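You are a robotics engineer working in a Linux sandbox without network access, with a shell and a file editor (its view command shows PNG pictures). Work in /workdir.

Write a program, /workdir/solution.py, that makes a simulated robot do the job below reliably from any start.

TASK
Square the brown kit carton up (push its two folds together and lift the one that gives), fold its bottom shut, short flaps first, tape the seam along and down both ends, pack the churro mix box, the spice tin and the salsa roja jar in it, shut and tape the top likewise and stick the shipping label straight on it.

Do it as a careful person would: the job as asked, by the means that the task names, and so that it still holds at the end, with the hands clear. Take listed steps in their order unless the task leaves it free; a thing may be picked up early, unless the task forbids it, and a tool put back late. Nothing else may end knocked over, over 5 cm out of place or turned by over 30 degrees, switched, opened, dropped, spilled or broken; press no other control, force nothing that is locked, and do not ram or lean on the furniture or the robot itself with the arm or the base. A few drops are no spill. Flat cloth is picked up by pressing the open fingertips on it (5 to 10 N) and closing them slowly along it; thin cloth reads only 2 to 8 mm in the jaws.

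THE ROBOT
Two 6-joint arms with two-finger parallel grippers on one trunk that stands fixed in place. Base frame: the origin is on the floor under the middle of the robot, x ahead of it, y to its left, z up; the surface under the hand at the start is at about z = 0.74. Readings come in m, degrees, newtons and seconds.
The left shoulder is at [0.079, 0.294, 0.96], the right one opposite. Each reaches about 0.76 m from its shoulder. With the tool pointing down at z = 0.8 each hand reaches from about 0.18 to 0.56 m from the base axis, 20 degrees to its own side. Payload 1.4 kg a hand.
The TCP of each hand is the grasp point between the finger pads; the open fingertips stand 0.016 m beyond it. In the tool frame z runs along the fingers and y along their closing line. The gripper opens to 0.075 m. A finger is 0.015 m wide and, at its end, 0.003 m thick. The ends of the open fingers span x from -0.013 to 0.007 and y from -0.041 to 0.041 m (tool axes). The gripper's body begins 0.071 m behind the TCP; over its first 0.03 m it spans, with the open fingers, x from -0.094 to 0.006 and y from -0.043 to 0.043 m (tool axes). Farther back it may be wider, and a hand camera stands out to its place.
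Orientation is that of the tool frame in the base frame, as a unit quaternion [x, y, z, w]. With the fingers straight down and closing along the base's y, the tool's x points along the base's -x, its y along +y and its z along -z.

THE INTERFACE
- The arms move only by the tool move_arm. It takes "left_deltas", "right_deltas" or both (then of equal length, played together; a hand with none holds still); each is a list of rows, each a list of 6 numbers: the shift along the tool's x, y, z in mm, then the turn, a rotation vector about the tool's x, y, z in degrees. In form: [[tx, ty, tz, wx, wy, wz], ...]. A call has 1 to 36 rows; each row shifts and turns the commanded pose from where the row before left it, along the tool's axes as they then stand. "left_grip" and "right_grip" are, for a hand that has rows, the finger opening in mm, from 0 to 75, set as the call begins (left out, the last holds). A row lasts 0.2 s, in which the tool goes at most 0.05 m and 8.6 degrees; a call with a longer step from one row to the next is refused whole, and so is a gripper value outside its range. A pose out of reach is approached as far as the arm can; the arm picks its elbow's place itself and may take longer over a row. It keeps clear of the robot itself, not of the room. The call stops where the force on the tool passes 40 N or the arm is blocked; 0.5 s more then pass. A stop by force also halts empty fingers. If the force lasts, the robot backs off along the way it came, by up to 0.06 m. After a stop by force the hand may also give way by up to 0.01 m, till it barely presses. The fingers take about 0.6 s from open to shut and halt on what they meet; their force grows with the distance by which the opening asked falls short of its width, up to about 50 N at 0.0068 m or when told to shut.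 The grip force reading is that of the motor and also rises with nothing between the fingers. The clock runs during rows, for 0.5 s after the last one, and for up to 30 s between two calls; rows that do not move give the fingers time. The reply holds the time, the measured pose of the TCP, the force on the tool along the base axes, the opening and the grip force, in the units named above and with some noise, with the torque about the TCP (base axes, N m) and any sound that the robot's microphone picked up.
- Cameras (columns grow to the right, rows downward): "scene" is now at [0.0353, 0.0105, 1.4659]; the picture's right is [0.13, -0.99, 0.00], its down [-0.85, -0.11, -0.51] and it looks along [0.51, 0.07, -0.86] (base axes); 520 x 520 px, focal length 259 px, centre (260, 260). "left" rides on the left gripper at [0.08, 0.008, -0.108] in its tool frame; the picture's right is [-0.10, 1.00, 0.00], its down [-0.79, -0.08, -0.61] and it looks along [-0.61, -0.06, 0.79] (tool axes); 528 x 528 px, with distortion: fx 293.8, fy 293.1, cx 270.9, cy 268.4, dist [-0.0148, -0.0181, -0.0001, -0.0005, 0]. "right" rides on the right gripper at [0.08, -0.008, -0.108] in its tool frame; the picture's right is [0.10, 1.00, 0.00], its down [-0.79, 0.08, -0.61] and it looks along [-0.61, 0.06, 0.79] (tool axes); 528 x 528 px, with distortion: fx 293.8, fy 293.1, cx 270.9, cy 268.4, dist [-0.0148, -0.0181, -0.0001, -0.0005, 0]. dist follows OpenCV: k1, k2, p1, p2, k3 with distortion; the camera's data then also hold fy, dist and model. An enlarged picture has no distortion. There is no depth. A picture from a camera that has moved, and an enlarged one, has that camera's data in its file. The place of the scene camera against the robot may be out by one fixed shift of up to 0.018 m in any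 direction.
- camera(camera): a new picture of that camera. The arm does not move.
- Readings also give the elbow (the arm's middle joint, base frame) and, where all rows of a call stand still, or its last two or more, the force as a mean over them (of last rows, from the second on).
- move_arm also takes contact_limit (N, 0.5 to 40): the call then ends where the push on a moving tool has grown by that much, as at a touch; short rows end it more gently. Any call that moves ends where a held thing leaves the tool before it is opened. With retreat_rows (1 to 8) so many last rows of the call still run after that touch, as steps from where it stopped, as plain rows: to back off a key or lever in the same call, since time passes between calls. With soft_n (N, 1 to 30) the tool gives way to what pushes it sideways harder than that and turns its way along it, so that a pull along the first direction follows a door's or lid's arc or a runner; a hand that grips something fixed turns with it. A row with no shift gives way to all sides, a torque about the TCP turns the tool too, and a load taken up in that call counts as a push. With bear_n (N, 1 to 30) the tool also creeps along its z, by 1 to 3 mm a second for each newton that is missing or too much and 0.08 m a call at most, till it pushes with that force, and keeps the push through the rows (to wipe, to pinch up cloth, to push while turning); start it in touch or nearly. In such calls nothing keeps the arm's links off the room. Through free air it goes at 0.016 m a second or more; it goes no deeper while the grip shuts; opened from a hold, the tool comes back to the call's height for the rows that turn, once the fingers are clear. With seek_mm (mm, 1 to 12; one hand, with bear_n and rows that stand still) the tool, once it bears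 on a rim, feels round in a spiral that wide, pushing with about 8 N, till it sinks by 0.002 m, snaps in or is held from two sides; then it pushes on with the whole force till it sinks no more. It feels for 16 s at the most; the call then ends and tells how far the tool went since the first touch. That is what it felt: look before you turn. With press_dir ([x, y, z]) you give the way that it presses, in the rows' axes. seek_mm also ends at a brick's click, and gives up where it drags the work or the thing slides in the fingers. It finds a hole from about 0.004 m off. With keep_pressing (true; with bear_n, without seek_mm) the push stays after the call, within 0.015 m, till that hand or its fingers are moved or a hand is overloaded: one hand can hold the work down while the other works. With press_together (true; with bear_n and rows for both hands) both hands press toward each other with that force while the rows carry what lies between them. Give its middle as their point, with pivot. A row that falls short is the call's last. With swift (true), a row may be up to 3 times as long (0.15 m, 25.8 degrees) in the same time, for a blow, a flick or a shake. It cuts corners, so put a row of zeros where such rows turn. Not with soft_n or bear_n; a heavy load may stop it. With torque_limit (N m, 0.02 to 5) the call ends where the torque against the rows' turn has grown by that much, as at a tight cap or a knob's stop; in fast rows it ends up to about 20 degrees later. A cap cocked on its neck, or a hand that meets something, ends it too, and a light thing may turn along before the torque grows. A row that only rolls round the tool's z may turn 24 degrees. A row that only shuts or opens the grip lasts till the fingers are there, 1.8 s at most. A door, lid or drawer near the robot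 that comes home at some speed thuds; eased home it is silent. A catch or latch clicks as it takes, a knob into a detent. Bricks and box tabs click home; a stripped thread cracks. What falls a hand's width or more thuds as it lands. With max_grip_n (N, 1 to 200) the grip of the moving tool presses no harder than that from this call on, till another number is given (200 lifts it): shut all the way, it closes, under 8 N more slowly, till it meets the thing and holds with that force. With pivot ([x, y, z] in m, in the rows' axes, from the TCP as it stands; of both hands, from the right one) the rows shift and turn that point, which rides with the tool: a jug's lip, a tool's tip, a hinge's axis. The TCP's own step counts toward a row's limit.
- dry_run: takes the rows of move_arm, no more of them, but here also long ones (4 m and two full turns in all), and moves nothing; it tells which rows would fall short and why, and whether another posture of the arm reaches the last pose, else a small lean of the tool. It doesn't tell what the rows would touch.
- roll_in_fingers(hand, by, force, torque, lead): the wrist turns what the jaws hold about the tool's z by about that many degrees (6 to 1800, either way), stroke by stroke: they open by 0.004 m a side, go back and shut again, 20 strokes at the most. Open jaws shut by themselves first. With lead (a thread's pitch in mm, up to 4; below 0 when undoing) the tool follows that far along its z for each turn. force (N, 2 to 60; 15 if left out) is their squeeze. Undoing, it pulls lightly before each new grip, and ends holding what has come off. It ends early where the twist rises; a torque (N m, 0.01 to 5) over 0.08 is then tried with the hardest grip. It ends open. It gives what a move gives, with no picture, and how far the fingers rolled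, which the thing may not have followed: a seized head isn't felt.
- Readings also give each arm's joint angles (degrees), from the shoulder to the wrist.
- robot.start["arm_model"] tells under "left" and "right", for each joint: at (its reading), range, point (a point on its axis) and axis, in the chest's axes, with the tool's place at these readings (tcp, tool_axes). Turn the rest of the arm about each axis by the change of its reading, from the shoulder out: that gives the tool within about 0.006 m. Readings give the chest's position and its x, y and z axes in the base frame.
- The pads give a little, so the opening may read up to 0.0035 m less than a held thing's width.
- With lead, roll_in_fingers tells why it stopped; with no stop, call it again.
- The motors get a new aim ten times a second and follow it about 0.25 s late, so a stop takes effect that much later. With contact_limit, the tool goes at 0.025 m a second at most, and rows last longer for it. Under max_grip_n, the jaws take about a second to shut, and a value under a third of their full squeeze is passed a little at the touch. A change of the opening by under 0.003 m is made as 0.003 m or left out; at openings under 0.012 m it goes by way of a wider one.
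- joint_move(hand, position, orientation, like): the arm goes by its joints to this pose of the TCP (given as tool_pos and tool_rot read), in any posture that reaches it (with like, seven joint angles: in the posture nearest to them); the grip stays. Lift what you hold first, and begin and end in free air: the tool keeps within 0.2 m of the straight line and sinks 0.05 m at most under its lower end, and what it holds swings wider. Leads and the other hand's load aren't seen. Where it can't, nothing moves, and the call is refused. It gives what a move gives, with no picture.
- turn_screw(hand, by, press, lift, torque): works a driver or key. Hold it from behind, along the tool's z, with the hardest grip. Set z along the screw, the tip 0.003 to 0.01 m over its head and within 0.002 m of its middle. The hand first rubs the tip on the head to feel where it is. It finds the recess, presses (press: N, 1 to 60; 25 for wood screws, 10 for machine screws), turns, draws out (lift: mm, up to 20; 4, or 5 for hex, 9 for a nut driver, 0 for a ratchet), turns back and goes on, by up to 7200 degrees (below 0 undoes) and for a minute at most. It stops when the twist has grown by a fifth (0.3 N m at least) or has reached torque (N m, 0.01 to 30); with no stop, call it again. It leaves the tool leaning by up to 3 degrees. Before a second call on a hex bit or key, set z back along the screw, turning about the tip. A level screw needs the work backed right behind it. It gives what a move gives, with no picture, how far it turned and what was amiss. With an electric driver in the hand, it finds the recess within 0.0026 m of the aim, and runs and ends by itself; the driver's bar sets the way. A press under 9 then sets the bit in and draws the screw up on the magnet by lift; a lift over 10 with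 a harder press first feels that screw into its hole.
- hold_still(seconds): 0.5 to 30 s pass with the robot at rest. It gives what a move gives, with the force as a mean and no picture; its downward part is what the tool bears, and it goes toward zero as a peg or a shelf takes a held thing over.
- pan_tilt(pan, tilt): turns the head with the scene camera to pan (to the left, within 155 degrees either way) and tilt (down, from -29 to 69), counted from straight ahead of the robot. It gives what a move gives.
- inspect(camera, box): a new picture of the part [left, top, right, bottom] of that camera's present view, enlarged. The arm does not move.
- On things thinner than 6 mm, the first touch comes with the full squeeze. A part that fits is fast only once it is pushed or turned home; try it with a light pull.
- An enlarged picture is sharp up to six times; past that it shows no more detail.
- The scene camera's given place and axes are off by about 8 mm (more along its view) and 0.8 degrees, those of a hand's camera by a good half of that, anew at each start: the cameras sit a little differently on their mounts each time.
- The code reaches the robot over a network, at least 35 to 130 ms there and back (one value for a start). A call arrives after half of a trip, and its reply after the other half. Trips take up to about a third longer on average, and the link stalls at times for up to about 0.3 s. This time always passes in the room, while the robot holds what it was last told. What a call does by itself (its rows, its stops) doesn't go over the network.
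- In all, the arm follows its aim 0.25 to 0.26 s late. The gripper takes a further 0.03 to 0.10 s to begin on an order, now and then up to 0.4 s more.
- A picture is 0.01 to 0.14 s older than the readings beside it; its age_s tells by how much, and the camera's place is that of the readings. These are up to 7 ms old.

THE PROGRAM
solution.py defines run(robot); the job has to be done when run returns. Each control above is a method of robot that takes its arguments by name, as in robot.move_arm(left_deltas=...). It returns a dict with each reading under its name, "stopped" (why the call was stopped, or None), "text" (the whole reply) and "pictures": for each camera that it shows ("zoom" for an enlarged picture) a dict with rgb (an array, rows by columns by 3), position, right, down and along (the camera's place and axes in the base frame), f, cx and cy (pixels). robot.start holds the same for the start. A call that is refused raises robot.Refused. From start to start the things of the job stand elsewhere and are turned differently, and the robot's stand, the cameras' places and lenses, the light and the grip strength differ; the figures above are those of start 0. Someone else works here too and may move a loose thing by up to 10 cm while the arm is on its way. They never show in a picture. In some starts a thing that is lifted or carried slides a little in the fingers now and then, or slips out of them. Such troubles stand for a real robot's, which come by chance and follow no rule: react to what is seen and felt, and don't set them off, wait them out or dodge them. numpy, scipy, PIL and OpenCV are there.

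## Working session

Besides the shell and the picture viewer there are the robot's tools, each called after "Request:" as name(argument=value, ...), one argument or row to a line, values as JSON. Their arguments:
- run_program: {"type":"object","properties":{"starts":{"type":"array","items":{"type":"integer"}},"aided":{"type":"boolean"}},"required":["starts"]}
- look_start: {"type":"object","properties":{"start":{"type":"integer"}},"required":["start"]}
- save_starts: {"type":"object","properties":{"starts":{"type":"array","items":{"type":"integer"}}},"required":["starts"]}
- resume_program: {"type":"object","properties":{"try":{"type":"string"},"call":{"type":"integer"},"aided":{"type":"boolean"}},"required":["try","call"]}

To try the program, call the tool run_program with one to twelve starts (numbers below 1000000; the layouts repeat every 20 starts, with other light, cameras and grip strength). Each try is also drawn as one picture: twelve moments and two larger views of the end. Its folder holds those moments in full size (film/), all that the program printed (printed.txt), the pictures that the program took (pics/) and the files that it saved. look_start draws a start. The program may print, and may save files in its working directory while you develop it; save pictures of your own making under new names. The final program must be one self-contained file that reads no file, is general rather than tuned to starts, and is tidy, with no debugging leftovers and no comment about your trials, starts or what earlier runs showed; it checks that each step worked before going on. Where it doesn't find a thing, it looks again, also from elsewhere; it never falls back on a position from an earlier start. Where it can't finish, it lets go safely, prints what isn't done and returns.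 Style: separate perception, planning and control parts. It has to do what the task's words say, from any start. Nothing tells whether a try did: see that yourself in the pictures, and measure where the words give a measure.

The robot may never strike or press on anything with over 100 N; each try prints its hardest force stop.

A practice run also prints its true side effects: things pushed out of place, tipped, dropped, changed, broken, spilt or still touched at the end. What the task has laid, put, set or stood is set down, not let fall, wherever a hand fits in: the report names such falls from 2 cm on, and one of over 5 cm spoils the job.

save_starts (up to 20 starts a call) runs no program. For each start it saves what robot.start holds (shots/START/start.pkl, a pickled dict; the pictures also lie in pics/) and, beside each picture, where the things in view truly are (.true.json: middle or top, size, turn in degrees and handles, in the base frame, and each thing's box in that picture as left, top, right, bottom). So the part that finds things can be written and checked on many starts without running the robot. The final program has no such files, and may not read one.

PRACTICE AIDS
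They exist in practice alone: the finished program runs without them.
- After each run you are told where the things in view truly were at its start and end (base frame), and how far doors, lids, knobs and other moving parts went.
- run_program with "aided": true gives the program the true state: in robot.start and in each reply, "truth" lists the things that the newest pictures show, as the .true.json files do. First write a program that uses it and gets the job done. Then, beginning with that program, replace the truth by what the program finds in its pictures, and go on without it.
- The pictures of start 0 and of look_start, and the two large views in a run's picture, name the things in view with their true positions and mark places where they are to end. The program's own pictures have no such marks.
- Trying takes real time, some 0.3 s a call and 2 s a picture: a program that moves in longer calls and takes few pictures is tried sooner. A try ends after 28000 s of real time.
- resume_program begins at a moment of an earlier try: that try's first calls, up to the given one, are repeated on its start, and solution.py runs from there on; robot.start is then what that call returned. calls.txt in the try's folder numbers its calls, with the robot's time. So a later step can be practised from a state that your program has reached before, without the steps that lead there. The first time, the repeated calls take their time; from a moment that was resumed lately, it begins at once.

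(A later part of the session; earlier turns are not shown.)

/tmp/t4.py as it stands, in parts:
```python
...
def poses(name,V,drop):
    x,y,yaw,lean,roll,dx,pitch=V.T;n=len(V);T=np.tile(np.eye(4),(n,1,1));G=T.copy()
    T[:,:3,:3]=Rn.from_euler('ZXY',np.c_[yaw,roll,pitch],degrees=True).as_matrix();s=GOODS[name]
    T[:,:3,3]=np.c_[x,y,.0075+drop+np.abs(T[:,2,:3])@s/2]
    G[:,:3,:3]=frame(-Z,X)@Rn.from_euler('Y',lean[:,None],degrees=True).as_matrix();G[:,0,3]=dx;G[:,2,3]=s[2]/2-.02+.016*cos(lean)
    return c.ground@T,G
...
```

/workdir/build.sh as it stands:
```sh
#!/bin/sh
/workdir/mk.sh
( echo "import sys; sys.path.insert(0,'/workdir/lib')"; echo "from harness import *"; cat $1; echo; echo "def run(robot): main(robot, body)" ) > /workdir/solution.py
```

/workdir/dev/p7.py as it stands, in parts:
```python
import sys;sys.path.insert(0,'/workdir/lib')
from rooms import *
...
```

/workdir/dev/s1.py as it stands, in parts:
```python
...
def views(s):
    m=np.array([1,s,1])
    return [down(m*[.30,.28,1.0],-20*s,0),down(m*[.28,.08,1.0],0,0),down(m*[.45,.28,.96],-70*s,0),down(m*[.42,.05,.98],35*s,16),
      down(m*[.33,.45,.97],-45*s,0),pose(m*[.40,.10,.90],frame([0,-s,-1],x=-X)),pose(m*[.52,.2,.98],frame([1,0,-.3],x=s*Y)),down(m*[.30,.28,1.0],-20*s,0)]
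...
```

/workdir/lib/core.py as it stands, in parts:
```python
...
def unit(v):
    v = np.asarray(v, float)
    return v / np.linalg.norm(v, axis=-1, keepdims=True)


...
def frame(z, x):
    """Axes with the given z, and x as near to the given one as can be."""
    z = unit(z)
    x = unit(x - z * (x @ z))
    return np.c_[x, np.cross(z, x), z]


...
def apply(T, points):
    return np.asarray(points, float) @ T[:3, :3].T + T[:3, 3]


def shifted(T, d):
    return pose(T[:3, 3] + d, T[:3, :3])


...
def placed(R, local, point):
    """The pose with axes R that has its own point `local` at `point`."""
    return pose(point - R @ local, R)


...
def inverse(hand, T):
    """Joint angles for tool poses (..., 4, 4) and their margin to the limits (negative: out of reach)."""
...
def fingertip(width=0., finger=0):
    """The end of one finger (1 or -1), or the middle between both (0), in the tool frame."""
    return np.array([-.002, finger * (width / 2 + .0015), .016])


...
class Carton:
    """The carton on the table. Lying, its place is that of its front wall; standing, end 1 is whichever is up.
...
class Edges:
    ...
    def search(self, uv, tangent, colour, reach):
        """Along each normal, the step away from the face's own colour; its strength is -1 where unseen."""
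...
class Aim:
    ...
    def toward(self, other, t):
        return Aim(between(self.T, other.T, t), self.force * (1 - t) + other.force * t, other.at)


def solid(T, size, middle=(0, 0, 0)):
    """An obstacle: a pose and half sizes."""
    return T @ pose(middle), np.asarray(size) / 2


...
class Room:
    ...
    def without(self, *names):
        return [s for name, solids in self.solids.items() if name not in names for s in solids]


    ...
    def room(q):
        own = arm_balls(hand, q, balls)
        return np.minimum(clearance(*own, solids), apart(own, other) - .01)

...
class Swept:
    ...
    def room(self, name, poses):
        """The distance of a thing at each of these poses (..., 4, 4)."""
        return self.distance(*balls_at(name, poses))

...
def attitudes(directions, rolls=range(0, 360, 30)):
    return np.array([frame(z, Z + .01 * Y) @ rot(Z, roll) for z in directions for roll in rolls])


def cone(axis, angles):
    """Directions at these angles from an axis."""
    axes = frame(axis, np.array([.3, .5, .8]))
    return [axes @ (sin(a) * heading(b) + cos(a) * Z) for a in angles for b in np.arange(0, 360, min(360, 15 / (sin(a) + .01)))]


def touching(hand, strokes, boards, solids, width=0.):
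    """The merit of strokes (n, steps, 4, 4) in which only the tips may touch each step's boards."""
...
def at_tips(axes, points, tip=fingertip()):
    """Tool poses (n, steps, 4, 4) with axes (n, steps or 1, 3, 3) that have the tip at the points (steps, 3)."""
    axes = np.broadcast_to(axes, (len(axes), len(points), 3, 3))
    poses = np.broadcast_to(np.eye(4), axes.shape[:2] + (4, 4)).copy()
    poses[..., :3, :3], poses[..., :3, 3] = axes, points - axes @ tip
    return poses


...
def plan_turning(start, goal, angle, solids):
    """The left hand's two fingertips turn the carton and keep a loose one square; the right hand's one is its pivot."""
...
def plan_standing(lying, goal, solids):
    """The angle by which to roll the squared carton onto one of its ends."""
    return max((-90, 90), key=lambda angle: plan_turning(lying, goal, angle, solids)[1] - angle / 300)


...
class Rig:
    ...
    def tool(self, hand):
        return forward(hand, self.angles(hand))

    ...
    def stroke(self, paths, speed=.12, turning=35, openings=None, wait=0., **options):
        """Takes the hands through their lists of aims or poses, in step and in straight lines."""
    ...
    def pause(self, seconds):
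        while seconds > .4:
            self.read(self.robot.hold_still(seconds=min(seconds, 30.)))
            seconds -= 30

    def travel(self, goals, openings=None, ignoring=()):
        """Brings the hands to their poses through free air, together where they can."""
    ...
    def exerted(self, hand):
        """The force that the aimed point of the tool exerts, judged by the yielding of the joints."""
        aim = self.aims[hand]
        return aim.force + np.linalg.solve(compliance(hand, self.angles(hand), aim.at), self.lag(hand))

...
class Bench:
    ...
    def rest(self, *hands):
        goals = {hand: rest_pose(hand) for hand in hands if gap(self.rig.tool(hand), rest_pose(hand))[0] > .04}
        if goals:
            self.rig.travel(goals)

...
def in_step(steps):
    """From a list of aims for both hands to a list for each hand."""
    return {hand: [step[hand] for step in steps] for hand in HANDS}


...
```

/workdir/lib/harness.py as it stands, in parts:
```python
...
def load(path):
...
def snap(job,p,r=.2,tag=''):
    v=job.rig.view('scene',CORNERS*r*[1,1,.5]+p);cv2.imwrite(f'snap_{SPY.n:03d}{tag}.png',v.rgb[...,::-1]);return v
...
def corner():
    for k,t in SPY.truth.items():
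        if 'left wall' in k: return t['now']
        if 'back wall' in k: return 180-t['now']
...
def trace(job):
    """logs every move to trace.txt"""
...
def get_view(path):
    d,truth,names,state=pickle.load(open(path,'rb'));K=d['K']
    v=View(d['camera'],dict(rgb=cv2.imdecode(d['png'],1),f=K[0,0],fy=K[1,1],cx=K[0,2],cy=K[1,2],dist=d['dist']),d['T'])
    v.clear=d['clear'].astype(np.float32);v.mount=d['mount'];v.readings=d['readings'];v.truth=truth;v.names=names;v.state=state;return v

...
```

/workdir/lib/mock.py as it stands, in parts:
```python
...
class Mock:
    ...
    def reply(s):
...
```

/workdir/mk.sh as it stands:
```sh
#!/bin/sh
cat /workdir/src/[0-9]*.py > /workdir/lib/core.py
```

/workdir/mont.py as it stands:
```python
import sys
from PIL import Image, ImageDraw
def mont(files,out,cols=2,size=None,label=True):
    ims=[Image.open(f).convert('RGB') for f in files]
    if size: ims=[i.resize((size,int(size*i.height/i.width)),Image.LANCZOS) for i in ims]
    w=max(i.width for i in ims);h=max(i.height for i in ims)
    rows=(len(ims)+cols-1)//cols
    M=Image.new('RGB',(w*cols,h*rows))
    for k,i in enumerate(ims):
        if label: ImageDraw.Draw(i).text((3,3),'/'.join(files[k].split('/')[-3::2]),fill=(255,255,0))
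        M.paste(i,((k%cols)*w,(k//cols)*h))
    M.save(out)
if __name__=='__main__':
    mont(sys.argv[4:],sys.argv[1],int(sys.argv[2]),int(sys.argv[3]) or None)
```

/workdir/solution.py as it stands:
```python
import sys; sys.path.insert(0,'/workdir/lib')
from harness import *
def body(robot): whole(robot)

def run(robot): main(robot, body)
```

```bash
cd /workdir && for s in 16 12; do grep -E 'turn' runs/035_start$s/trace.txt | head -7 | cut -c1-170; done; grep -E '^(5[4-9]|6[01]) ' runs/035_start16/calls.txt | cut -c1-150; ls runs/035_start16/ | head -60 | tr '\n' ' '; ls runs/035_start16/film
```

```text
54 91s stand_up/turn/travel L lag[-2 2 3] F[-0 -2 0] w70 R lag[0 1 -1] F[1 -0 -1] w0 | [447 -36 742] -97 0 c89 [0 0 0 -0]  
58 93s stand_up/turn/stroke L lag[2 1 5] F[-10 -1 4] w70 R lag[-1 -1 1] F[11 -0 -0] w0 | [445 -35 742] -99 0 c91 [0 0 0 -0]  
59 98s stand_up/turn/stroke L lag[30 7 46] F[2 1 3] w70 R lag[-29 -20 11] F[-0 0 1] w0 | [413 -64 744] -100 3 c74 [0 -0 0 0]  
60 100s stand_up/turn/stroke L lag[14 15 47] F[2 1 6] w70 R lag[-1 -1 0] F[-3 -3 1] w0 | [413 -64 745] -100 4 c93 [0 -0 0 0]  
66 110s stand_up/turn/travel L lag[-1 -0 1] F[-2 -1 4] w70 R lag[-1 1 2] F[-0 0 1] w0 | [458 -26 742] -87 0 c89 [0 -0 0 0]  
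70 112s stand_up/turn/stroke L lag[1 -1 3] F[-11 -0 2] w70 R lag[-1 -1 1] F[11 -1 2] w0 | [458 -24 742] -88 0 c90 [0 -0 0 0]  
71 117s stand_up/turn/stroke L lag[30 5 48] F[0 -4 6] w70 R lag[-33 -18 7] F[-0 -1 2] w0 | [431 -62 744] -89 3 c67 [0 0 0 0]  
87 140s stand_up/turn/travel L lag[1 -2 -1] F[0 0 2] w70 R lag[2 3 1] F[0 0 1] w0 | [395 -87 742] -100 0 c89 [0 -0 0 0]  
91 143s stand_up/turn/stroke L lag[1 -1 2] F[-10 -0 3] w70 R lag[1 0 0] F[11 0 -1] w0 | [395 -87 742] -100 0 c90 [0 -0 0 0]  
92 148s stand_up/turn/stroke L lag[25 12 49] F[-2 -3 7] w70 R lag[-25 -15 25] F[3 -0 5] w0 | [367 -114 746] -101 5 c84 [0 -0 0 0]  
93 150s stand_up/turn/stroke L lag[10 15 46] F[-0 1 7] w70 R lag[-2 0 4] F[-4 -3 2] w0 | [367 -113 745] -101 3 c103 [0 -0 0 0]  
99 159s stand_up/turn/travel L lag[0 1 -0] F[-1 -3 5] w70 R lag[1 3 1] F[0 1 -0] w0 | [424 -51 742] -97 0 c89 [0 -0 0 0]  
103 162s stand_up/turn/stroke L lag[2 1 2] F[-10 0 1] w70 R lag[0 -0 1] F[11 -1 2] w0 | [422 -50 742] -98 0 c91 [0 -0 0 0]  
104 167s stand_up/turn/stroke L lag[28 9 44] F[1 1 3] w70 R lag[-27 -20 11] F[-1 -1 1] w0 | [403 -75 744] -93 2 c76 [0 -0 0 0]  
54 90.6 s move_arm
55 90.8 s inspect
56 91.0 s camera
57 91.2 s camera
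58 93.4 s move_arm
59 98.5 s move_arm
60 100.1 s move_arm
61 100.2 s inspect
calls.txt ck_0.pkl ck_1.pkl film film.png log.txt pics printed.txt solution.py trace.txt view_004.pkl view_005.pkl view_006.pkl view_008.pkl view_009.pkl view_011.pkl view_012.pkl view_014.pkl view_015.pkl view_017.pkl view_018.pkl view_020.pkl view_021.pkl view_024.pkl view_033.pkl view_036.pkl view_037.pkl view_038.pkl view_041.pkl view_043.pkl view_044.pkl view_045.pkl view_053.pkl view_055.pkl view_056.pkl view_057.pkl view_061.pkl view_063.pkl view_065.pkl view_067.pkl view_068.pkl view_069.pkl view_073.pkl view_075.pkl view_077.pkl view_079.pkl view_080.pkl view_081.pkl view_085.pkl view_089.pkl view_091.pkl view_092.pkl view_093.pkl view_097.pkl view_099.pkl 00_0s.png
01_10s.png
02_37s.png
03_50s.png
04_64s.png
05_75s.png
06_91s.png
07_104s.png
08_117s.png
09_131s.png
10_149s.png
11_164s.png
```

```bash
cd /workdir && cat > dev/vw.py <<'E'
"""python dev/vw.py RUN START n n n ... -> m.png"""
import sys;sys.path.insert(0,'/workdir/lib')
from harness import *
ims=[]
for a in sys.argv[1:]:
    r,s,n=a.split(':');v=get_view(f'/workdir/runs/{int(r):03d}_start{s}/view_{int(n):03d}.pkl');im=cv2.resize(v.rgb[...,::-1],(440,440));cv2.putText(im,a,(4,16),0,.5,(0,255,255),1);ims.append(im)
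c=min(len(ims),3 if len(ims)!=4 else 2)
while len(ims)%c: ims.append(ims[0]*0)
cv2.imwrite('/workdir/m.png',np.vstack([np.hstack(ims[i:i+c]) for i in range(0,len(ims),c)]))
E
python dev/vw.py 35:16:55 35:16:56 35:16:61; python mont.py m2.png 2 560 runs/035_start16/film/06_91s.png runs/035_start16/film/08_117s.png
```

```text
(no output)
```

View /workdir/m.png

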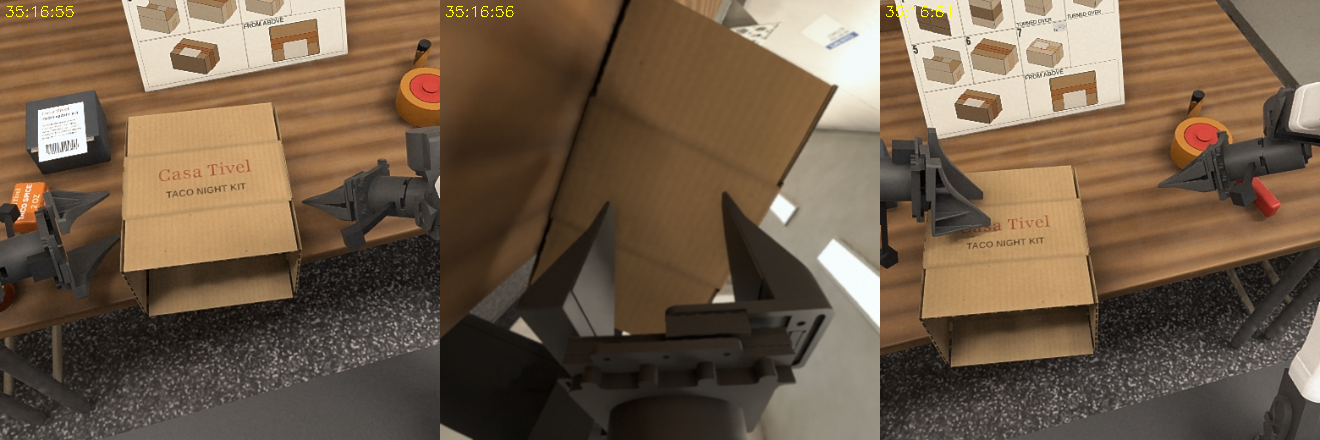

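```bash
cd /workdir && python - <<'E'
import re,glob,os
for d in sorted(glob.glob('runs/035_start*')):
    fr={int(re.search(r'_(\d+)s',f).group(1)):f for f in glob.glob(d+'/film/*s.png')}
    L=[l.split() for l in open(d+'/trace.txt')];prev=0
    for l in L:
        t=int(l[1][:-1])
        if 'turn/stroke' in l[2] and t-prev>=4:
            for k,f in fr.items():
                if prev<k<t: print(f,prev,t)
        prev=t
E
git -C /workdir log 2>/dev/null | head -3; grep -n "SQUEEZE\|def turn" -A0 runs/022_start42/solution.py dev/x2.py | head; grep -E 'turn' runs/022_start42/trace.txt | head -5 | cut -c1-170
```

```text
65 110s prepare/turn/travel L lag[0 -1 2] F[-0 -0 4] w60 R lag[2 0 -3] F[0 1 -1] w0 | [402 -144 742] -102 0 c88 [0 0 0 -0]  
66 111s prepare/turn/stroke L lag[2 -2 2] F[-7 -0 -2] w60 R lag[-2 -3 1] F[7 -0 2] w0 | [402 -145 742] -102 0 c89 [0 0 0 -0]  
67 117s prepare/turn/stroke L lag[-1 6 2] F[-6 -4 1] w60 R lag[-2 -5 10] F[7 -1 5] w0 | [339 -116 869] -99 90 c99 [0 0 0 -0]  
68 118s prepare/turn/stroke L lag[1 -2 -5] F[1 0 -2] w60 R lag[2 -1 1] F[1 1 1] w0 | [339 -115 866] -98 90 c96 [0 0 0 -0]  
```

```bash
cd /workdir && cat > dev/y1.py <<'E'
def body(robot):
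    b=load('/workdir/runs/035_start16/ck_1.pkl');trace(b);rig=b.rig;start=b.carton;goal=Carton(b.places.taping,ON_FLAPS)
    angle=plan_standing(start,goal,b.room.without('carton'))
    (poses,lw,width),sc=plan_turning(start,goal,angle,b.room.without('carton'));say(angle,width,sc,start.place,goal.place)
    for h in HANDS: say(h,(start.ground[:3,:3].T@poses[h][0][:3,:3]).T.ravel().round(2),inverse(h,poses[h])[0].round().tolist())
    def aims(k,off=0.,push=0.,lift=0.):
        return {h:Aim(shifted(poses[h][k],-SIDE[h]*off*lw[k]),SIDE[h]*push*lw[k]+lift*Z) for h in HANDS}
    rig.travel({h:a.T for h,a in aims(0,.025).items()},{LEFT:width,RIGHT:0})
    rig.stroke(in_step([aims(0),aims(0,0,10)]),speed=.06)
    for k in range(1,len(lw)):
        A,B=dict(rig.aims),aims(k,0,10,.45)
        for t in (.5,1):
            rig.stroke({h:[A[h].toward(B[h],t)] for h in HANDS},speed=.1)
            if k<4: snap(b,b.carton.T[:3,3]+[0,-.03,.06],.22)
E
./build.sh dev/y1.py
```

```text
(no output)
```

Request:
resume_program(
  try="035_start16",
  call=53,
  aided=true,
)

```text
start 16: the program ran to its end; ended at 106 s after 20 calls; force stops 0; side effects: tk carton back top is still touched; picture: runs/036_start16/film.png
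truly, at the start (base frame, m): brown kit carton middle [0.528, -0.083, 0.742], turned -94.0 degrees; churro mix box middle [0.439, 0.095, 0.759], turned 136.0 degrees; brown kit carton inside top [0.483, -0.08, 0.818], turned -94.0 degrees; spice tin middle [0.568, 0.252, 0.756], turned -12.0 degrees; salsa roja jar middle [0.424, 0.303, 0.76], turned 141.0 degrees; shipping label middle [0.665, 0.175, 0.815], turned -90.0 degrees; brown kit carton front bottom flap middle [0.439, -0.077, 0.742], turned to 0.0 degrees (shut 90.0, open 0.0); brown kit carton left bottom flap middle [0.445, -0.042, 0.748], turned to 0.0 degrees (shut 90.0, open 0.0); brown kit carton back bottom flap middle [0.429, -0.226, 0.751], turned to 0.0 degrees (shut 90.0, open 0.0); brown kit carton left wall middle [0.53, -0.048, 0.748], turned to 2.0 degrees (shut 90.0, open 0.0); brown kit carton back wall middle [0.518, -0.232, 0.751], turned to 178.0 degrees (shut 90.0, open 0.0); brown kit carton left top flap middle [0.615, -0.053, 0.748], turned to 0.0 degrees (shut 90.0, open 0.0); brown kit carton front top flap middle [0.616, -0.089, 0.742], turned to 0.0 degrees (shut 90.0, open 0.0); brown kit carton back top flap middle [0.606, -0.238, 0.751], turned to 0.0 degrees (shut 90.0, open 0.0); folded teal t-shirt middle [0.576, 0.738, 0.791], turned -90.0 degrees
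truly, at the end (base frame, m): brown kit carton middle [0.416, -0.062, 0.744], turned -100.0 degrees; churro mix box middle [0.505, 0.385, 0.759], turned 150.0 degrees; spice tin middle [0.568, 0.252, 0.756], turned -12.0 degrees; salsa roja jar middle [0.424, 0.303, 0.76], turned 141.0 degrees; shipping label middle [0.665, 0.175, 0.815], turned -90.0 degrees; brown kit carton back wall middle [0.415, -0.102, 0.892], turned to 105.4 degrees (shut 90.0, open 0.0); brown kit carton back top flap middle [0.502, -0.117, 0.888], turned to 1.1 degrees (shut 90.0, open 0.0); brown kit carton right top flap middle [0.48, -0.207, 0.814], turned to 0.0 degrees (shut 90.0, open 0.0); brown kit carton right wall middle [0.397, -0.193, 0.817], turned to 74.6 degrees (shut 90.0, open 0.0); brown kit carton back bottom flap middle [0.327, -0.087, 0.895], turned to 0.1 degrees (shut 90.0, open 0.0); brown kit carton left wall middle [0.434, 0.028, 0.818], turned to 74.6 degrees (shut 90.0, open 0.0); brown kit carton left top flap middle [0.518, 0.013, 0.815], turned to 1.2 degrees (shut 90.0, open 0.0); brown kit carton right bottom flap middle [0.313, -0.178, 0.82], turned to -0.0 degrees (shut 90.0, open 0.0); brown kit carton left bottom flap middle [0.351, 0.042, 0.821], turned to 0.0 degrees (shut 90.0, open 0.0); brown kit carton front top flap middle [0.504, -0.077, 0.742], turned to 2.1 degrees (shut 90.0, open 0.0); brown kit carton front bottom flap middle [0.329, -0.047, 0.747], turned to 0.1 degrees (shut 90.0, open 0.0)
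truly, parts that move: brown kit carton front bottom flap turns from 90 (shut) to 0 (open) degrees: 0 at the start, 0 to 0.1 on the way, 0.1 at the end; brown kit carton left bottom flap turns from 90 (shut) to 0 (open) degrees: 0 at the start, 0 to 0 on the way, 0 at the end; brown kit carton back bottom flap turns from 90 (shut) to 0 (open) degrees: 0 at the start, 0 to 0.1 on the way, 0.1 at the end; brown kit carton left wall turns from 90 (shut) to 0 (open) degrees: 2 at the start, 2 to 135 on the way, 74.6 at the end; brown kit carton back wall turns from 90 (shut) to 0 (open) degrees: 178 at the start, 45 to 178 on the way, 105.4 at the end; brown kit carton left top flap turns from 90 (shut) to 0 (open) degrees: 0 at the start, 0 to 2.4 on the way, 1.2 at the end; brown kit carton front top flap turns from 90 (shut) to 0 (open) degrees: 0 at the start, 0 to 2.1 on the way, 2.1 at the end; brown kit carton back top flap turns from 90 (shut) to 0 (open) degrees: 0 at the start, 0 to 1.1 on the way, 1.1 at the end
```

```bash
cd /workdir && cat runs/036_start16/log.txt | cut -c1-330; cut -c1-150 runs/036_start16/trace.txt; python mont.py m.png 3 400 runs/036_start16/snap_*.png
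```

```text
[53 87s] -90 0.07 0.47657760418739914 [  0.443  -0.03  -96.739] [  0.46   -0.165 -82.   ]
[53 87s] left [-0.37  0.8  -0.46  0.    0.5   0.87  0.93  0.32 -0.19] [[10.0, 44.0, 137.0, -64.0, 25.0, -86.0], [10.0, 23.0, 138.0, -44.0, 25.0, -86.0], [16.0, 19.0, 129.0, -23.0, 31.0, -70.0], [20.0, 23.0, 116.0, -8.0, 34.0, -52.0], [23.0, 30.0, 104.0, 1.0, 32.0, -32.0], [25.0, 38.0, 94.0, 1.0, 28.0, -8.0], [25.0, 43.0, 96.0, -
[53 87s] right [-0.7  -0.56  0.44 -0.08  0.67  0.74 -0.71  0.49 -0.51] [[1.0, 32.0, 145.0, -46.0, 51.0, 91.0], [1.0, 10.0, 143.0, -21.0, 51.0, 91.0], [-6.0, 14.0, 135.0, -10.0, 43.0, 81.0], [-12.0, 19.0, 125.0, 3.0, 37.0, 68.0], [-17.0, 26.0, 113.0, 20.0, 33.0, 55.0], [-21.0, 34.0, 99.0, 38.0, 31.0, 41.0], [-21.0, 39.0, 101.0, 3
[73 106s] end
54 90s _run_code/body/travel L lag[1 2 4] F[-2 -0 3] w70 R lag[0 0 -1] F[1 -0 0] w0 | [447 -36 742] -97 0 c89 [0 0 0 -0]  
55 93s _run_code/body/stroke L lag[2 -0 5] F[-10 -0 1] w70 R lag[-0 -2 -1] F[10 -1 -3] w0 | [446 -36 742] -99 0 c91 [0 0 0 -0]  
56 94s _run_code/body/stroke L lag[3 3 9] F[-9 2 -0] w71 R lag[-6 -5 3] F[7 -0 -1] w0 | [443 -37 766] -101 12 c106 [0 0 0 -0]  
58 95s _run_code/body/stroke L lag[30 -22 9] F[1 1 -2] w70 R lag[-24 -17 14] F[-0 -1 -4] w0 | [417 -62 742] -100 0 c89 [0 -0 0 0]  
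60 96s _run_code/body/stroke L lag[31 -22 13] F[1 -2 -2] w70 R lag[-25 -20 15] F[-0 -1 0] w0 | [416 -62 742] -100 0 c83 [0 -0 0 0]  
62 98s _run_code/body/stroke L lag[31 -20 18] F[-1 -0 -3] w70 R lag[-25 -21 14] F[-1 -0 2] w0 | [416 -62 742] -100 0 c79 [0 -0 0 0]  
64 99s _run_code/body/stroke L lag[31 -14 25] F[-0 3 0] w70 R lag[-27 -22 12] F[0 -2 -1] w0 | [416 -62 742] -100 0 c78 [0 -0 0 0]  
66 100s _run_code/body/stroke L lag[30 -12 26] F[-1 -3 0] w70 R lag[-27 -23 12] F[-0 -1 0] w0 | [416 -62 742] -100 0 c78 [0 -0 0 0]  
68 101s _run_code/body/stroke L lag[29 -8 27] F[-1 -5 0] w70 R lag[-28 -22 12] F[-1 -3 1] w0 | [416 -62 742] -100 0 c78 [0 -0 0 0]  
69 103s _run_code/body/stroke L lag[27 -4 26] F[-2 -6 -1] w70 R lag[-28 -21 11] F[-1 -1 -0] w0 | [416 -62 742] -100 0 c78 [0 -0 0 0]  
70 104s _run_code/body/stroke L lag[24 -2 24] F[-1 -2 0] w70 R lag[-29 -21 12] F[-2 -2 -0] w0 | [416 -62 742] -100 0 c78 [0 -0 0 0]  
71 105s _run_code/body/stroke L lag[23 -1 21] F[0 1 -0] w70 R lag[-30 -19 12] F[-3 -5 1] w0 | [416 -62 742] -100 0 c78 [0 -0 0 0]  
72 105s _run_code/body/stroke L lag[26 3 32] F[-1 -1 2] w70 R lag[-30 -20 12] F[-2 -4 1] w0 | [416 -62 742] -100 1 c77 [0 -0 0 0]  
73 106s _run_code/body/stroke L lag[30 6 47] F[-0 -2 3] w70 R lag[-30 -21 12] F[-3 -5 2] w0 | [416 -62 744] -100 2 c75 [0 -0 0 0]  
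```

View /workdir/m.png

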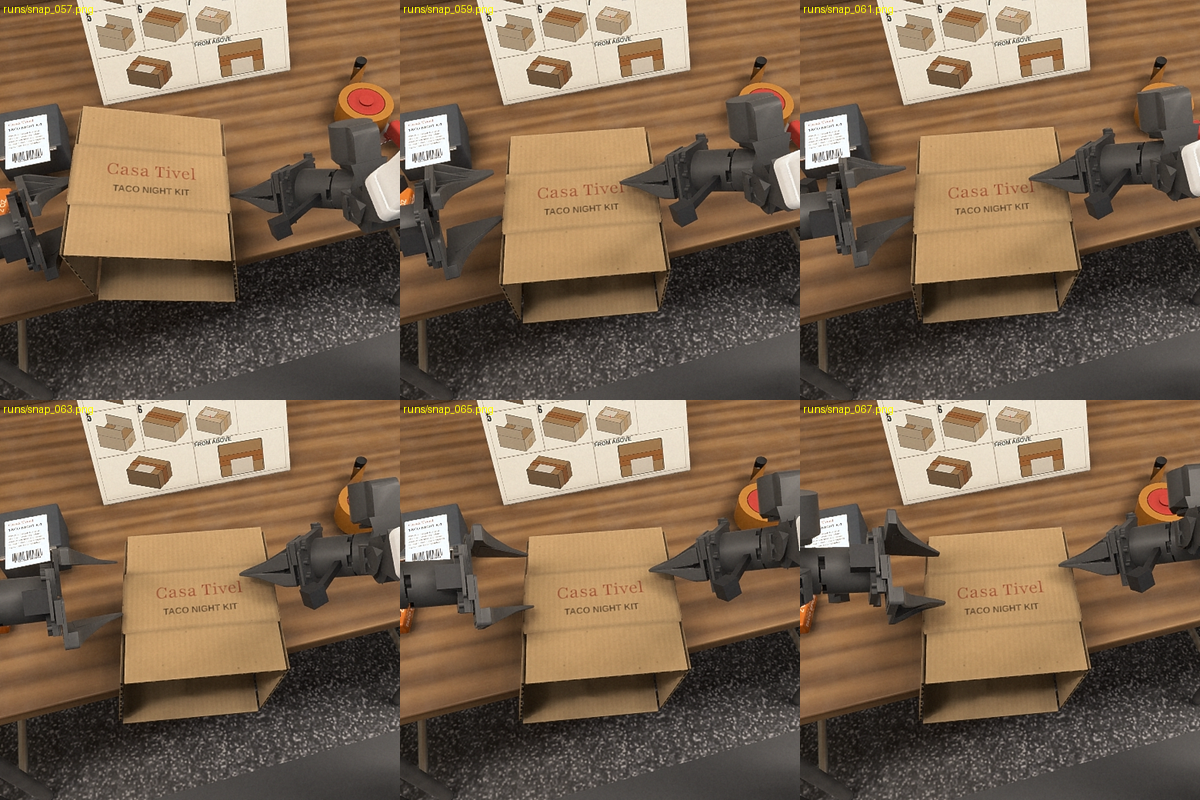

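```bash
cd /workdir
for s in 5 0; do grep -E 'slide_flat/(stroke|travel)|break_open|square/' runs/035_start$s/trace.txt | head -9 | cut -c1-190; grep -E 'FAIL' runs/035_start$s/log.txt | head -5 | cut -c1-170; done; python - <<'E'
import sys;sys.path.insert(0,'/workdir/lib')
from harness import *
for s in (0,1,2,5,12,13,14,15,16,17,18,19):
    try:
        j=pickle.load(open(f'/workdir/runs/035_start{s}/ck_1.pkl','rb'))[0];print(s,j.places.flat,j.places.squaring,j.carton.place,'%.2f'%j.places.squaring_score)
    except Exception as e: print(s,'-')
E
```

```text
63 93s square_up/slide_flat/travel R lag[-3 2 4] F[-3 -8 -0] w75 | [519 -215 742] -65 0 c2 [0 -0 0 0]  
67 98s square_up/slide_flat/stroke R lag[2 -1 -2] F[-0 -0 -1] w75 | [438 -118 742] -64 0 c2 [0 -0 0 0]  
70 104s square_up/slide_flat/travel R lag[1 1 3] F[-1 -5 2] w75 | [438 -118 742] -64 0 c2 [0 -0 0 0]  
74 107s square_up/slide_flat/stroke R lag[3 -1 -1] F[0 -0 -1] w75 | [422 -109 742] -67 0 c2 [0 -0 0 0]  
77 113s square_up/slide_flat/travel R lag[0 0 1] F[1 -4 0] w75 | [422 -109 742] -67 0 c2 [0 -0 0 0]  
81 117s square_up/slide_flat/stroke R lag[3 -0 -2] F[0 1 -1] w75 | [422 -108 742] -68 0 c2 [0 -0 0 0]  
84 123s square_up/slide_flat/travel R lag[0 1 3] F[-1 2 -1] w75 | [422 -108 742] -68 0 c2 [0 -0 0 0]  
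88 127s square_up/slide_flat/stroke R lag[2 -1 -2] F[-1 6 -1] w75 | [422 -107 742] -68 0 c2 [0 -0 0 0]  
93 136s square_up/slide_flat/travel R lag[-1 0 2] F[-0 -4 1] w75 | [422 -107 742] -68 0 c2 [0 -0 0 0]  
[90 130s] FAIL _run_module_as_main/_run_code/whole/square_up the flat carton does not come to its place
[120 172s] FAIL _run_module_as_main/_run_code/whole/square_up the flat carton does not come to its place
[150 213s] FAIL _run_module_as_main/_run_code/whole/square_up the flat carton does not come to its place
[180 254s] FAIL _run_module_as_main/_run_code/whole/square_up the flat carton does not come to its place
57 89s square_up/slide_flat/travel R lag[-0 -0 -2] F[-2 3 0] w75 | [371 -80 742] -73 0 c2 [0 -0 0 0]  
61 92s square_up/slide_flat/stroke R lag[0 1 -2] F[1 -1 -1] w75 | [360 -80 742] -75 0 c2 [0 -0 0 0]  
64 98s square_up/slide_flat/travel R lag[-0 1 2] F[2 -3 1] w75 | [360 -80 742] -75 0 c2 [0 -0 0 0]  
68 101s square_up/slide_flat/stroke R lag[1 -1 -2] F[1 1 -1] w75 | [355 -80 742] -76 0 c2 [0 -0 0 0]  
71 106s square/break_open/travel L lag[-3 -2 2] F[0 2 -1] w0 R lag[-1 2 -3] F[-0 0 0] w7 | [355 -80 742] -76 0 c2 [0 -0 0 0]  
75 108s square/break_open/stroke L lag[-6 -5 -2] F[-3 -1 5] w0 R lag[0 -0 2] F[-3 -4 7] w6 | [355 -80 742] -76 0 c2 [0 -0 0 0]  
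76 109s square/break_open/stroke L lag[-6 -5 -0] F[-4 -2 6] w0 R lag[0 -0 1] F[-2 -1 5] w6 | [355 -80 742] -76 0 c2 [0 -0 0 0]  
77 110s square/break_open/stroke L lag[0 0 0] F[-1 -1 2] w0 R lag[0 0 0] F[-0 0 1] w7 | [355 -80 742] -76 0 c2 [0 -0 0 0]  stopped in row 5 (left hand): the force on the tool passed its limi
82 118s square_up/slide_flat/travel R lag[-0 0 3] F[1 -1 1] w75 | [355 -80 742] -76 0 c2 [0 -0 0 0]  
[77 110s] FAIL square_up/square/break_open/stroke stopped in row 5 (left hand): the force on the tool passed its limit at 40 N (the readings are from after the 
[95 131s] FAIL square_up/square/break_open/stroke stopped in row 5 (left hand): the force on the tool passed its limit at 40 N (the readings are from after the 
[113 150s] FAIL square_up/square/break_open/stroke stopped in row 4 (left hand): the force on the tool passed its limit at 40 N (the readings are from after the 
[132 175s] FAIL _run_code/whole/square_up/square the carton did not open
0 -
1 [  0.491  -0.143 -88.091] [   0.4    -0.11 -100.  ] [  0.411  -0.12  -98.387] 1.93
2 [  0.493  -0.179 -89.357] [   0.4    -0.11 -100.  ] [   0.391   -0.112 -102.175] 1.93
5 -
12 [   0.53    -0.242 -101.062] [  0.37  -0.08 -90.  ] [  0.383  -0.088 -99.516] 1.93
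13 [  0.425  -0.066 -80.093] [   0.4    -0.02 -100.  ] [  0.393  -0.025 -89.878] 1.93
14 [   0.487   -0.209 -101.77 ] [   0.43   -0.11 -100.  ] [   0.438   -0.133 -107.887] 1.93
15 [  0.507  -0.094 -78.167] [   0.4    -0.11 -100.  ] [   0.407   -0.111 -100.616] 1.81
16 [  0.523  -0.076 -93.156] [  0.43  -0.02 -90.  ] [  0.443  -0.03  -96.739] 1.93
17 [  0.496  -0.035 -90.792] [  0.46   0.04 -90.  ] [  0.462   0.023 -94.2  ] 1.93
18 [  0.509  -0.244 -89.708] [   0.4    -0.11 -100.  ] [  0.408  -0.112 -99.746] 1.93
19 [  0.43   -0.092 -79.332] [  0.34  -0.08 -90.  ] [  0.347  -0.083 -93.896] 1.81
```

```bash
cd /workdir && cat > dev/y2.py <<'E'
def body(robot):
    b=load('/workdir/runs/035_start16/ck_1.pkl');rig=b.rig;b.rest(LEFT)
    P=np.array([.42,-.37,TABLE])
    base=frame(-Z,-X)
    tests=[('vertical',base,0,fingertip()),('+x corner 35',base@rot(Y,-35),0,np.array([.005,0,.016])),('-x corner 22',base@rot(Y,22),0,np.array([-.008,0,.016])),
      ('outer edge 40',rot(Z,-60)@base@rot(X,-40),0,fingertip()),('open vertical',base,.04,fingertip())]
    for name,R,w,tip in tests:
        T=placed(R,tip,P);d=R[:,0] if 'outer' in name else R[:,1];d=unit(d*[1,1,0])
        m=inverse(RIGHT,np.array([shifted(T,s*d) for s in (-.06,0,.06)]))[1];say(name,R[:,2],m)
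        if m.min()<0: continue
        rig.travel({RIGHT:shifted(T,.02*Z)},{RIGHT:w});rig.stroke({RIGHT:[Aim(T,-8*Z,tip)]})
        for s in (.03,.06,0,-.06):
            rig.stroke({RIGHT:[Aim(shifted(T,s*d),-8*Z,tip)]},speed=.08);e=rig.exerted(RIGHT);f=-np.array(rig.reply['right_contact_force'])
            say('  ',s,'lag %.0f'%(rig.lag(RIGHT)@d*1e3),'exerted t %.1f n %.1f'%(e@d,-e[2]),'read t %.1f n %.1f'%(f@d,-f[2]))
        rig.stroke({RIGHT:[shifted(rig.tool(RIGHT),.03*Z)]})
E
./build.sh dev/y2.py
```

```text
(no output)
```

Request:
resume_program(
  try="035_start16",
  call=53,
  aided=true,
)

```text
start 16: the program ran to its end; ended at 136 s after 36 calls; force stops 0; side effects: none; picture: runs/037_start16/film.png
truly, at the start (base frame, m): brown kit carton middle [0.528, -0.083, 0.742], turned -94.0 degrees; churro mix box middle [0.439, 0.095, 0.759], turned 136.0 degrees; brown kit carton inside top [0.483, -0.08, 0.818], turned -94.0 degrees; spice tin middle [0.568, 0.252, 0.756], turned -12.0 degrees; salsa roja jar middle [0.424, 0.303, 0.76], turned 141.0 degrees; shipping label middle [0.665, 0.175, 0.815], turned -90.0 degrees; brown kit carton front bottom flap middle [0.439, -0.077, 0.742], turned to 0.0 degrees (shut 90.0, open 0.0); brown kit carton left bottom flap middle [0.445, -0.042, 0.748], turned to 0.0 degrees (shut 90.0, open 0.0); brown kit carton back bottom flap middle [0.429, -0.226, 0.751], turned to 0.0 degrees (shut 90.0, open 0.0); brown kit carton left wall middle [0.53, -0.048, 0.748], turned to 2.0 degrees (shut 90.0, open 0.0); brown kit carton back wall middle [0.518, -0.232, 0.751], turned to 178.0 degrees (shut 90.0, open 0.0); brown kit carton left top flap middle [0.615, -0.053, 0.748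], turned to 0.0 degrees (shut 90.0, open 0.0); brown kit carton front top flap middle [0.616, -0.089, 0.742], turned to 0.0 degrees (shut 90.0, open 0.0); brown kit carton back top flap middle [0.606, -0.238, 0.751], turned to 0.0 degrees (shut 90.0, open 0.0); folded teal t-shirt middle [0.576, 0.738, 0.791], turned -90.0 degrees
truly, at the end (base frame, m): brown kit carton middle [0.447, -0.036, 0.742], turned -97.0 degrees; churro mix box middle [0.505, 0.385, 0.759], turned 150.0 degrees; spice tin middle [0.568, 0.252, 0.756], turned -12.0 degrees; salsa roja jar middle [0.424, 0.303, 0.76], turned 141.0 degrees; shipping label middle [0.665, 0.175, 0.815], turned -90.0 degrees; red tape gun middle [0.579, -0.491, 0.769], turned 10.0 degrees; brown kit carton right wall middle [0.433, -0.148, 0.819], turned to 89.2 degrees (shut 90.0, open 0.0); brown kit carton right top flap middle [0.517, -0.158, 0.818], turned to 0.0 degrees (shut 90.0, open 0.0); brown kit carton right bottom flap middle [0.349, -0.137, 0.818], turned to 0.0 degrees (shut 90.0, open 0.0); brown kit carton front top flap middle [0.536, -0.047, 0.742], turned to 0.1 degrees (shut 90.0, open 0.0); brown kit carton back wall middle [0.447, -0.038, 0.895], turned to 90.8 degrees (shut 90.0, open 0.0); brown kit carton front bottom flap middle [0.359, -0.025, 0.742], turned to 0.1 degrees (shut 90.0, open 0.0); brown kit carton back top flap middle [0.535, -0.049, 0.895], turned to 0.0 degrees (shut 90.0, open 0.0); brown kit carton back bottom flap middle [0.359, -0.026, 0.895], turned to 0.0 degrees (shut 90.0, open 0.0)
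truly, parts that move: brown kit carton front bottom flap turns from 90 (shut) to 0 (open) degrees: 0 at the start, 0 to 0.1 on the way, 0.1 at the end; brown kit carton left bottom flap turns from 90 (shut) to 0 (open) degrees: 0 at the start, 0 to 0 on the way, -0 at the end; brown kit carton back bottom flap turns from 90 (shut) to 0 (open) degrees: 0 at the start, 0 to 0 on the way, 0 at the end; brown kit carton left wall turns from 90 (shut) to 0 (open) degrees: 2 at the start, 2 to 89.2 on the way, 89.2 at the end; brown kit carton back wall turns from 90 (shut) to 0 (open) degrees: 178 at the start, 90.8 to 178 on the way, 90.8 at the end; brown kit carton left top flap turns from 90 (shut) to 0 (open) degrees: 0 at the start, 0 to 1.2 on the way, 1.2 at the end; brown kit carton front top flap turns from 90 (shut) to 0 (open) degrees: 0 at the start, 0 to 0.1 on the way, 0.1 at the end; brown kit carton back top flap turns from 90 (shut) to 0 (open) degrees: 0 at the start, 0 to 0 on the way, 0 at the end
```

```bash
cd /workdir && cat runs/037_start16/log.txt | cut -c1-150
```

```text
[54 89s] vertical [-0. -0. -1.] [46.136 48.541 49.488]
[57 93s]    0.03 lag 26 exerted t 5.1 n 6.9 read t 5.0 n 5.5
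[58 94s]    0.06 lag 40 exerted t 8.2 n 5.8 read t 8.7 n 7.7
[59 95s]    0 lag -14 exerted t -2.7 n 8.1 read t -3.2 n 8.2
[60 96s]    -0.06 lag -47 exerted t -8.8 n 6.9 read t -8.1 n 9.2
[61 98s] +x corner 35 [ 0.574  0.    -0.819] [42.627 37.293 35.093]
[64 102s]    0.03 lag 24 exerted t 4.3 n 13.8 read t 5.1 n 18.5
[65 103s]    0.06 lag 41 exerted t 8.5 n 7.3 read t 7.5 n 12.3
[66 104s]    0 lag -13 exerted t -2.1 n 17.6 read t -4.8 n 18.1
[67 106s]    -0.06 lag -70 exerted t -13.4 n 3.9 read t -13.4 n 13.2
[68 107s] -x corner 22 [-0.375  0.    -0.927] [10.002 13.26  14.428]
[71 111s]    0.03 lag 28 exerted t 5.3 n 8.4 read t 6.8 n 7.6
[72 112s]    0.06 lag 43 exerted t 8.4 n 7.7 read t 8.8 n 8.5
[73 114s]    0 lag -11 exerted t -2.2 n 8.9 read t -4.0 n 8.7
[74 115s]    -0.06 lag -45 exerted t -8.5 n 8.2 read t -8.7 n 10.1
[75 116s] outer edge 40 [ 0.557  0.321 -0.766] [52.361 45.989 32.078]
[78 121s]    0.03 lag 24 exerted t 3.4 n 11.1 read t 5.0 n 12.1
[79 122s]    0.06 lag 48 exerted t 7.1 n 6.2 read t 7.3 n 9.3
[80 123s]    0 lag -8 exerted t -0.8 n 11.3 read t -3.4 n 11.0
[81 125s]    -0.06 lag -65 exerted t -9.6 n 8.3 read t -12.0 n 13.3
[82 126s] open vertical [-0. -0. -1.] [46.136 48.541 49.488]
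[85 131s]    0.03 lag 26 exerted t 5.1 n 8.0 read t 6.1 n 9.6
[86 132s]    0.06 lag 40 exerted t 7.9 n 7.3 read t 7.5 n 7.2
[87 133s]    0 lag -13 exerted t -2.6 n 8.5 read t -4.5 n 8.5
[88 134s]    -0.06 lag -47 exerted t -8.7 n 8.4 read t -9.3 n 11.2
[89 136s] end
```

```bash
cd /workdir && cat > dev/y3.py <<'E'
def body(robot):
    b=load('/workdir/runs/035_start16/ck_1.pkl');rig=b.rig;c=b.carton;G=c.ground[:3,:3];S=b.room.without('carton');boards=[[solid(c.T,[2*END,.25,2*FLANK])]]
    mid={h:apply(c.T,[-SIDE[h]*END,0,0]) for h in HANDS}
    A=G@attitudes(cone(X,(10,20,30)),range(0,360,10));P=at_tips(A[:,None],mid[LEFT][None]);m=touching(LEFT,P,boards,S,.07)
    L=P[np.argmax(np.minimum(m,.5)+3*np.abs(A[:,2,1]))][0];say('left',(L[:3,:3].T@G[:,0]),L[2,1])
    A=G@attitudes(cone(-X,(8,15,22,30,38,45)),range(0,360,10));P=at_tips(A[:,None],mid[RIGHT][None]+[0,0,.025]);n=np.einsum('nji,j->ni',A,-G[:,0]);m=touching(RIGHT,P,boards,S,.03)
    rig.travel({LEFT:shifted(L,-.02*G[:,0])},{LEFT:.07})
    for name,want,w in (('+x 45',[.707,0,.707],0),('+x 30',[.5,0,.87],0),('+x 15',[.26,0,.97],0),('-x 22',[-.37,0,.93],0),('y 30',[0,.5,.87],0),('+x 30 open',[.5,0,.87],.03),('y 20 open',[0,.34,.94],.03)):
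        sc=np.where(m>0,np.abs(n*[0,1,0])@want+n*[1,0,1]@want+.003*m,-9) if 0 else np.where(m>0,np.c_[n[:,0],np.abs(n[:,1]),n[:,2]]@want+.003*m,-9)
        k=sc.argmax();T=P[k,0];say(name,n[k].round(2),'%.2f'%m[k])
        rig.travel({RIGHT:shifted(T,.02*G[:,0])},{RIGHT:w});rig.stroke({RIGHT:[T,Aim(T,-8*G[:,0])],LEFT:[L,Aim(L,8*G[:,0])]},speed=.06)
        out=''
        for s in (0,.02,.04):
            rig.stroke({RIGHT:[Aim(shifted(T,-s*Z),-8*G[:,0])]},speed=.08);out+=f" | {s} lag{n0(rig.lag(RIGHT)@G*1e3)} F{n0(np.array(rig.reply['right_contact_force'])@G)} c{corner():.0f}"
        rig.pause(1.5);say(out,'| later',n0(rig.lag(RIGHT)@G*1e3))
        T=shifted(T,-.02*Z);rig.stroke({RIGHT:[T,shifted(T,.02*G[:,0])],LEFT:[L,shifted(L,-.01*G[:,0])]})
E
./build.sh dev/y3.py
```

```text
(no output)
```

Request:
resume_program(
  try="035_start16",
  call=53,
  aided=true,
)

```text
start 16: the program ran to its end; ended at 158 s after 50 calls; force stops 0; side effects: none; picture: runs/038_start16/film.png
truly, at the start (base frame, m): brown kit carton middle [0.528, -0.083, 0.742], turned -94.0 degrees; churro mix box middle [0.439, 0.095, 0.759], turned 136.0 degrees; brown kit carton inside top [0.483, -0.08, 0.818], turned -94.0 degrees; spice tin middle [0.568, 0.252, 0.756], turned -12.0 degrees; salsa roja jar middle [0.424, 0.303, 0.76], turned 141.0 degrees; shipping label middle [0.665, 0.175, 0.815], turned -90.0 degrees; brown kit carton front bottom flap middle [0.439, -0.077, 0.742], turned to 0.0 degrees (shut 90.0, open 0.0); brown kit carton left bottom flap middle [0.445, -0.042, 0.748], turned to 0.0 degrees (shut 90.0, open 0.0); brown kit carton back bottom flap middle [0.429, -0.226, 0.751], turned to 0.0 degrees (shut 90.0, open 0.0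); brown kit carton left wall middle [0.53, -0.048, 0.748], turned to 2.0 degrees (shut 90.0, open 0.0); brown kit carton back wall middle [0.518, -0.232, 0.751], turned to 178.0 degrees (shut 90.0, open 0.0); brown kit carton left top flap middle [0.615, -0.053, 0.748], turned to 0.0 degrees (shut 90.0, open 0.0); brown kit carton front top flap middle [0.616, -0.089, 0.742], turned to 0.0 degrees (shut 90.0, open 0.0); brown kit carton back top flap middle [0.606, -0.238, 0.751], turned to 0.0 degrees (shut 90.0, open 0.0); folded teal t-shirt middle [0.576, 0.738, 0.791], turned -90.0 degrees
truly, at the end (base frame, m): brown kit carton middle [0.431, -0.01, 0.742], turned -98.0 degrees; churro mix box middle [0.505, 0.385, 0.759], turned 150.0 degrees; spice tin middle [0.568, 0.252, 0.756], turned -12.0 degrees; salsa roja jar middle [0.424, 0.303, 0.76], turned 141.0 degrees; shipping label middle [0.665, 0.175, 0.815], turned -90.0 degrees; brown kit carton left wall middle [0.444, 0.083, 0.817], turned to 76.2 degrees (shut 90.0, open 0.0); brown kit carton right wall middle [0.414, -0.139, 0.816], turned to 76.2 degrees (shut 90.0, open 0.0); brown kit carton left top flap middle [0.528, 0.071, 0.817], turned to 1.2 degrees (shut 90.0, open 0.0); brown kit carton right top flap middle [0.498, -0.15, 0.816], turned to -0.0 degrees (shut 90.0, open 0.0); brown kit carton right bottom flap middle [0.33, -0.127, 0.816], turned to -0.0 degrees (shut 90.0, open 0.0); brown kit carton left bottom flap middle [0.36, 0.094, 0.817], turned to -0.0 degrees (shut 90.0, open 0.0); brown kit carton back wall middle [0.426, -0.045, 0.891], turned to 103.8 degrees (shut 90.0, open 0.0); brown kit carton front top flap middle [0.519, -0.022, 0.742], turned to 0.0 degrees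 (shut 90.0, open 0.0); brown kit carton front bottom flap middle [0.343, 0.002, 0.742], turned to 0.1 degrees (shut 90.0, open 0.0); brown kit carton back top flap middle [0.514, -0.057, 0.891], turned to 0.1 degrees (shut 90.0, open 0.0); brown kit carton back bottom flap middle [0.338, -0.034, 0.891], turned to 0.1 degrees (shut 90.0, open 0.0)
truly, parts that move: brown kit carton front bottom flap turns from 90 (shut) to 0 (open) degrees: 0 at the start, 0 to 0.1 on the way, 0.1 at the end; brown kit carton left bottom flap turns from 90 (shut) to 0 (open) degrees: 0 at the start, 0 to 0 on the way, -0 at the end; brown kit carton back bottom flap turns from 90 (shut) to 0 (open) degrees: 0 at the start, 0 to 0.1 on the way, 0.1 at the end; brown kit carton left wall turns from 90 (shut) to 0 (open) degrees: 2 at the start, 2 to 89.2 on the way, 76.2 at the end; brown kit carton back wall turns from 90 (shut) to 0 (open) degrees: 178 at the start, 90.8 to 178 on the way, 103.8 at the end; brown kit carton left top flap turns from 90 (shut) to 0 (open) degrees: 0 at the start, 0 to 1.2 on the way, 1.2 at the end; brown kit carton front top flap turns from 90 (shut) to 0 (open) degrees: 0 at the start, 0 to 0 on the way, 0 at the end; brown kit carton back top flap turns from 90 (shut) to 0 (open) degrees: 0 at the start, 0 to 0.1 on the way, 0.1 at the end
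```

```bash
cd /workdir && cat runs/038_start16/log.txt | cut -c1-190
```

```text
[53 87s] left [ 0.246 -0.238  0.94 ] -0.9688581146430358
[54 88s] +x 45 [ 0.71 -0.01  0.71] 1.00
[60 97s]  | 0 lag[15 10 -8] F[0 1 -0] c52 | 0.02 lag[16 8 -10] F[3 -1 3] c53 | 0.04 lag[16 7 -9] F[1 -1 0] c56 | later [16 7 -9]
[61 98s] +x 30 [0.5  0.01 0.87] 1.00
[67 106s]  | 0 lag[10 4 -3] F[2 -1 0] c56 | 0.02 lag[11 4 -4] F[1 -2 0] c58 | 0.04 lag[11 4 -5] F[1 -0 2] c59 | later [11 4 -5]
[68 107s] +x 15 [0.26 0.01 0.97] 0.93
[74 116s]  | 0 lag[-2 -0 -3] F[8 -1 2] c77 | 0.02 lag[-1 -1 -15] F[6 0 3] c77 | 0.04 lag[1 1 -14] F[8 -3 6] c76 | later [1 2 -12]
[75 116s] -x 22 [-0.37  0.01  0.93] 0.69
[81 126s]  | 0 lag[14 8 -4] F[2 1 -1] c55 | 0.02 lag[16 5 -11] F[-0 -0 0] c56 | 0.04 lag[15 4 -11] F[2 1 1] c57 | later [15 5 -11]
[82 127s] y 30 [0.02 0.5  0.87] 0.35
[88 136s]  | 0 lag[-0 1 1] F[7 -0 -1] c76 | 0.02 lag[4 1 -2] F[5 0 1] c72 | 0.04 lag[8 3 -4] F[2 -3 2] c67 | later [9 4 -4]
[89 137s] +x 30 open [0.5  0.01 0.87] 1.00
[95 146s]  | 0 lag[11 5 -2] F[2 0 -0] c56 | 0.02 lag[12 5 -5] F[1 -2 1] c57 | 0.04 lag[11 4 -5] F[1 -1 -1] c59 | later [11 4 -5]
[96 147s] y 20 open [0.01 0.37 0.93] 0.75
[102 157s]  | 0 lag[-4 -1 -2] F[11 -1 0] c78 | 0.02 lag[-2 -4 -16] F[10 -1 5] c78 | 0.04 lag[1 -3 -16] F[8 0 5] c76 | later [1 -3 -16]
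[103 158s] end
```

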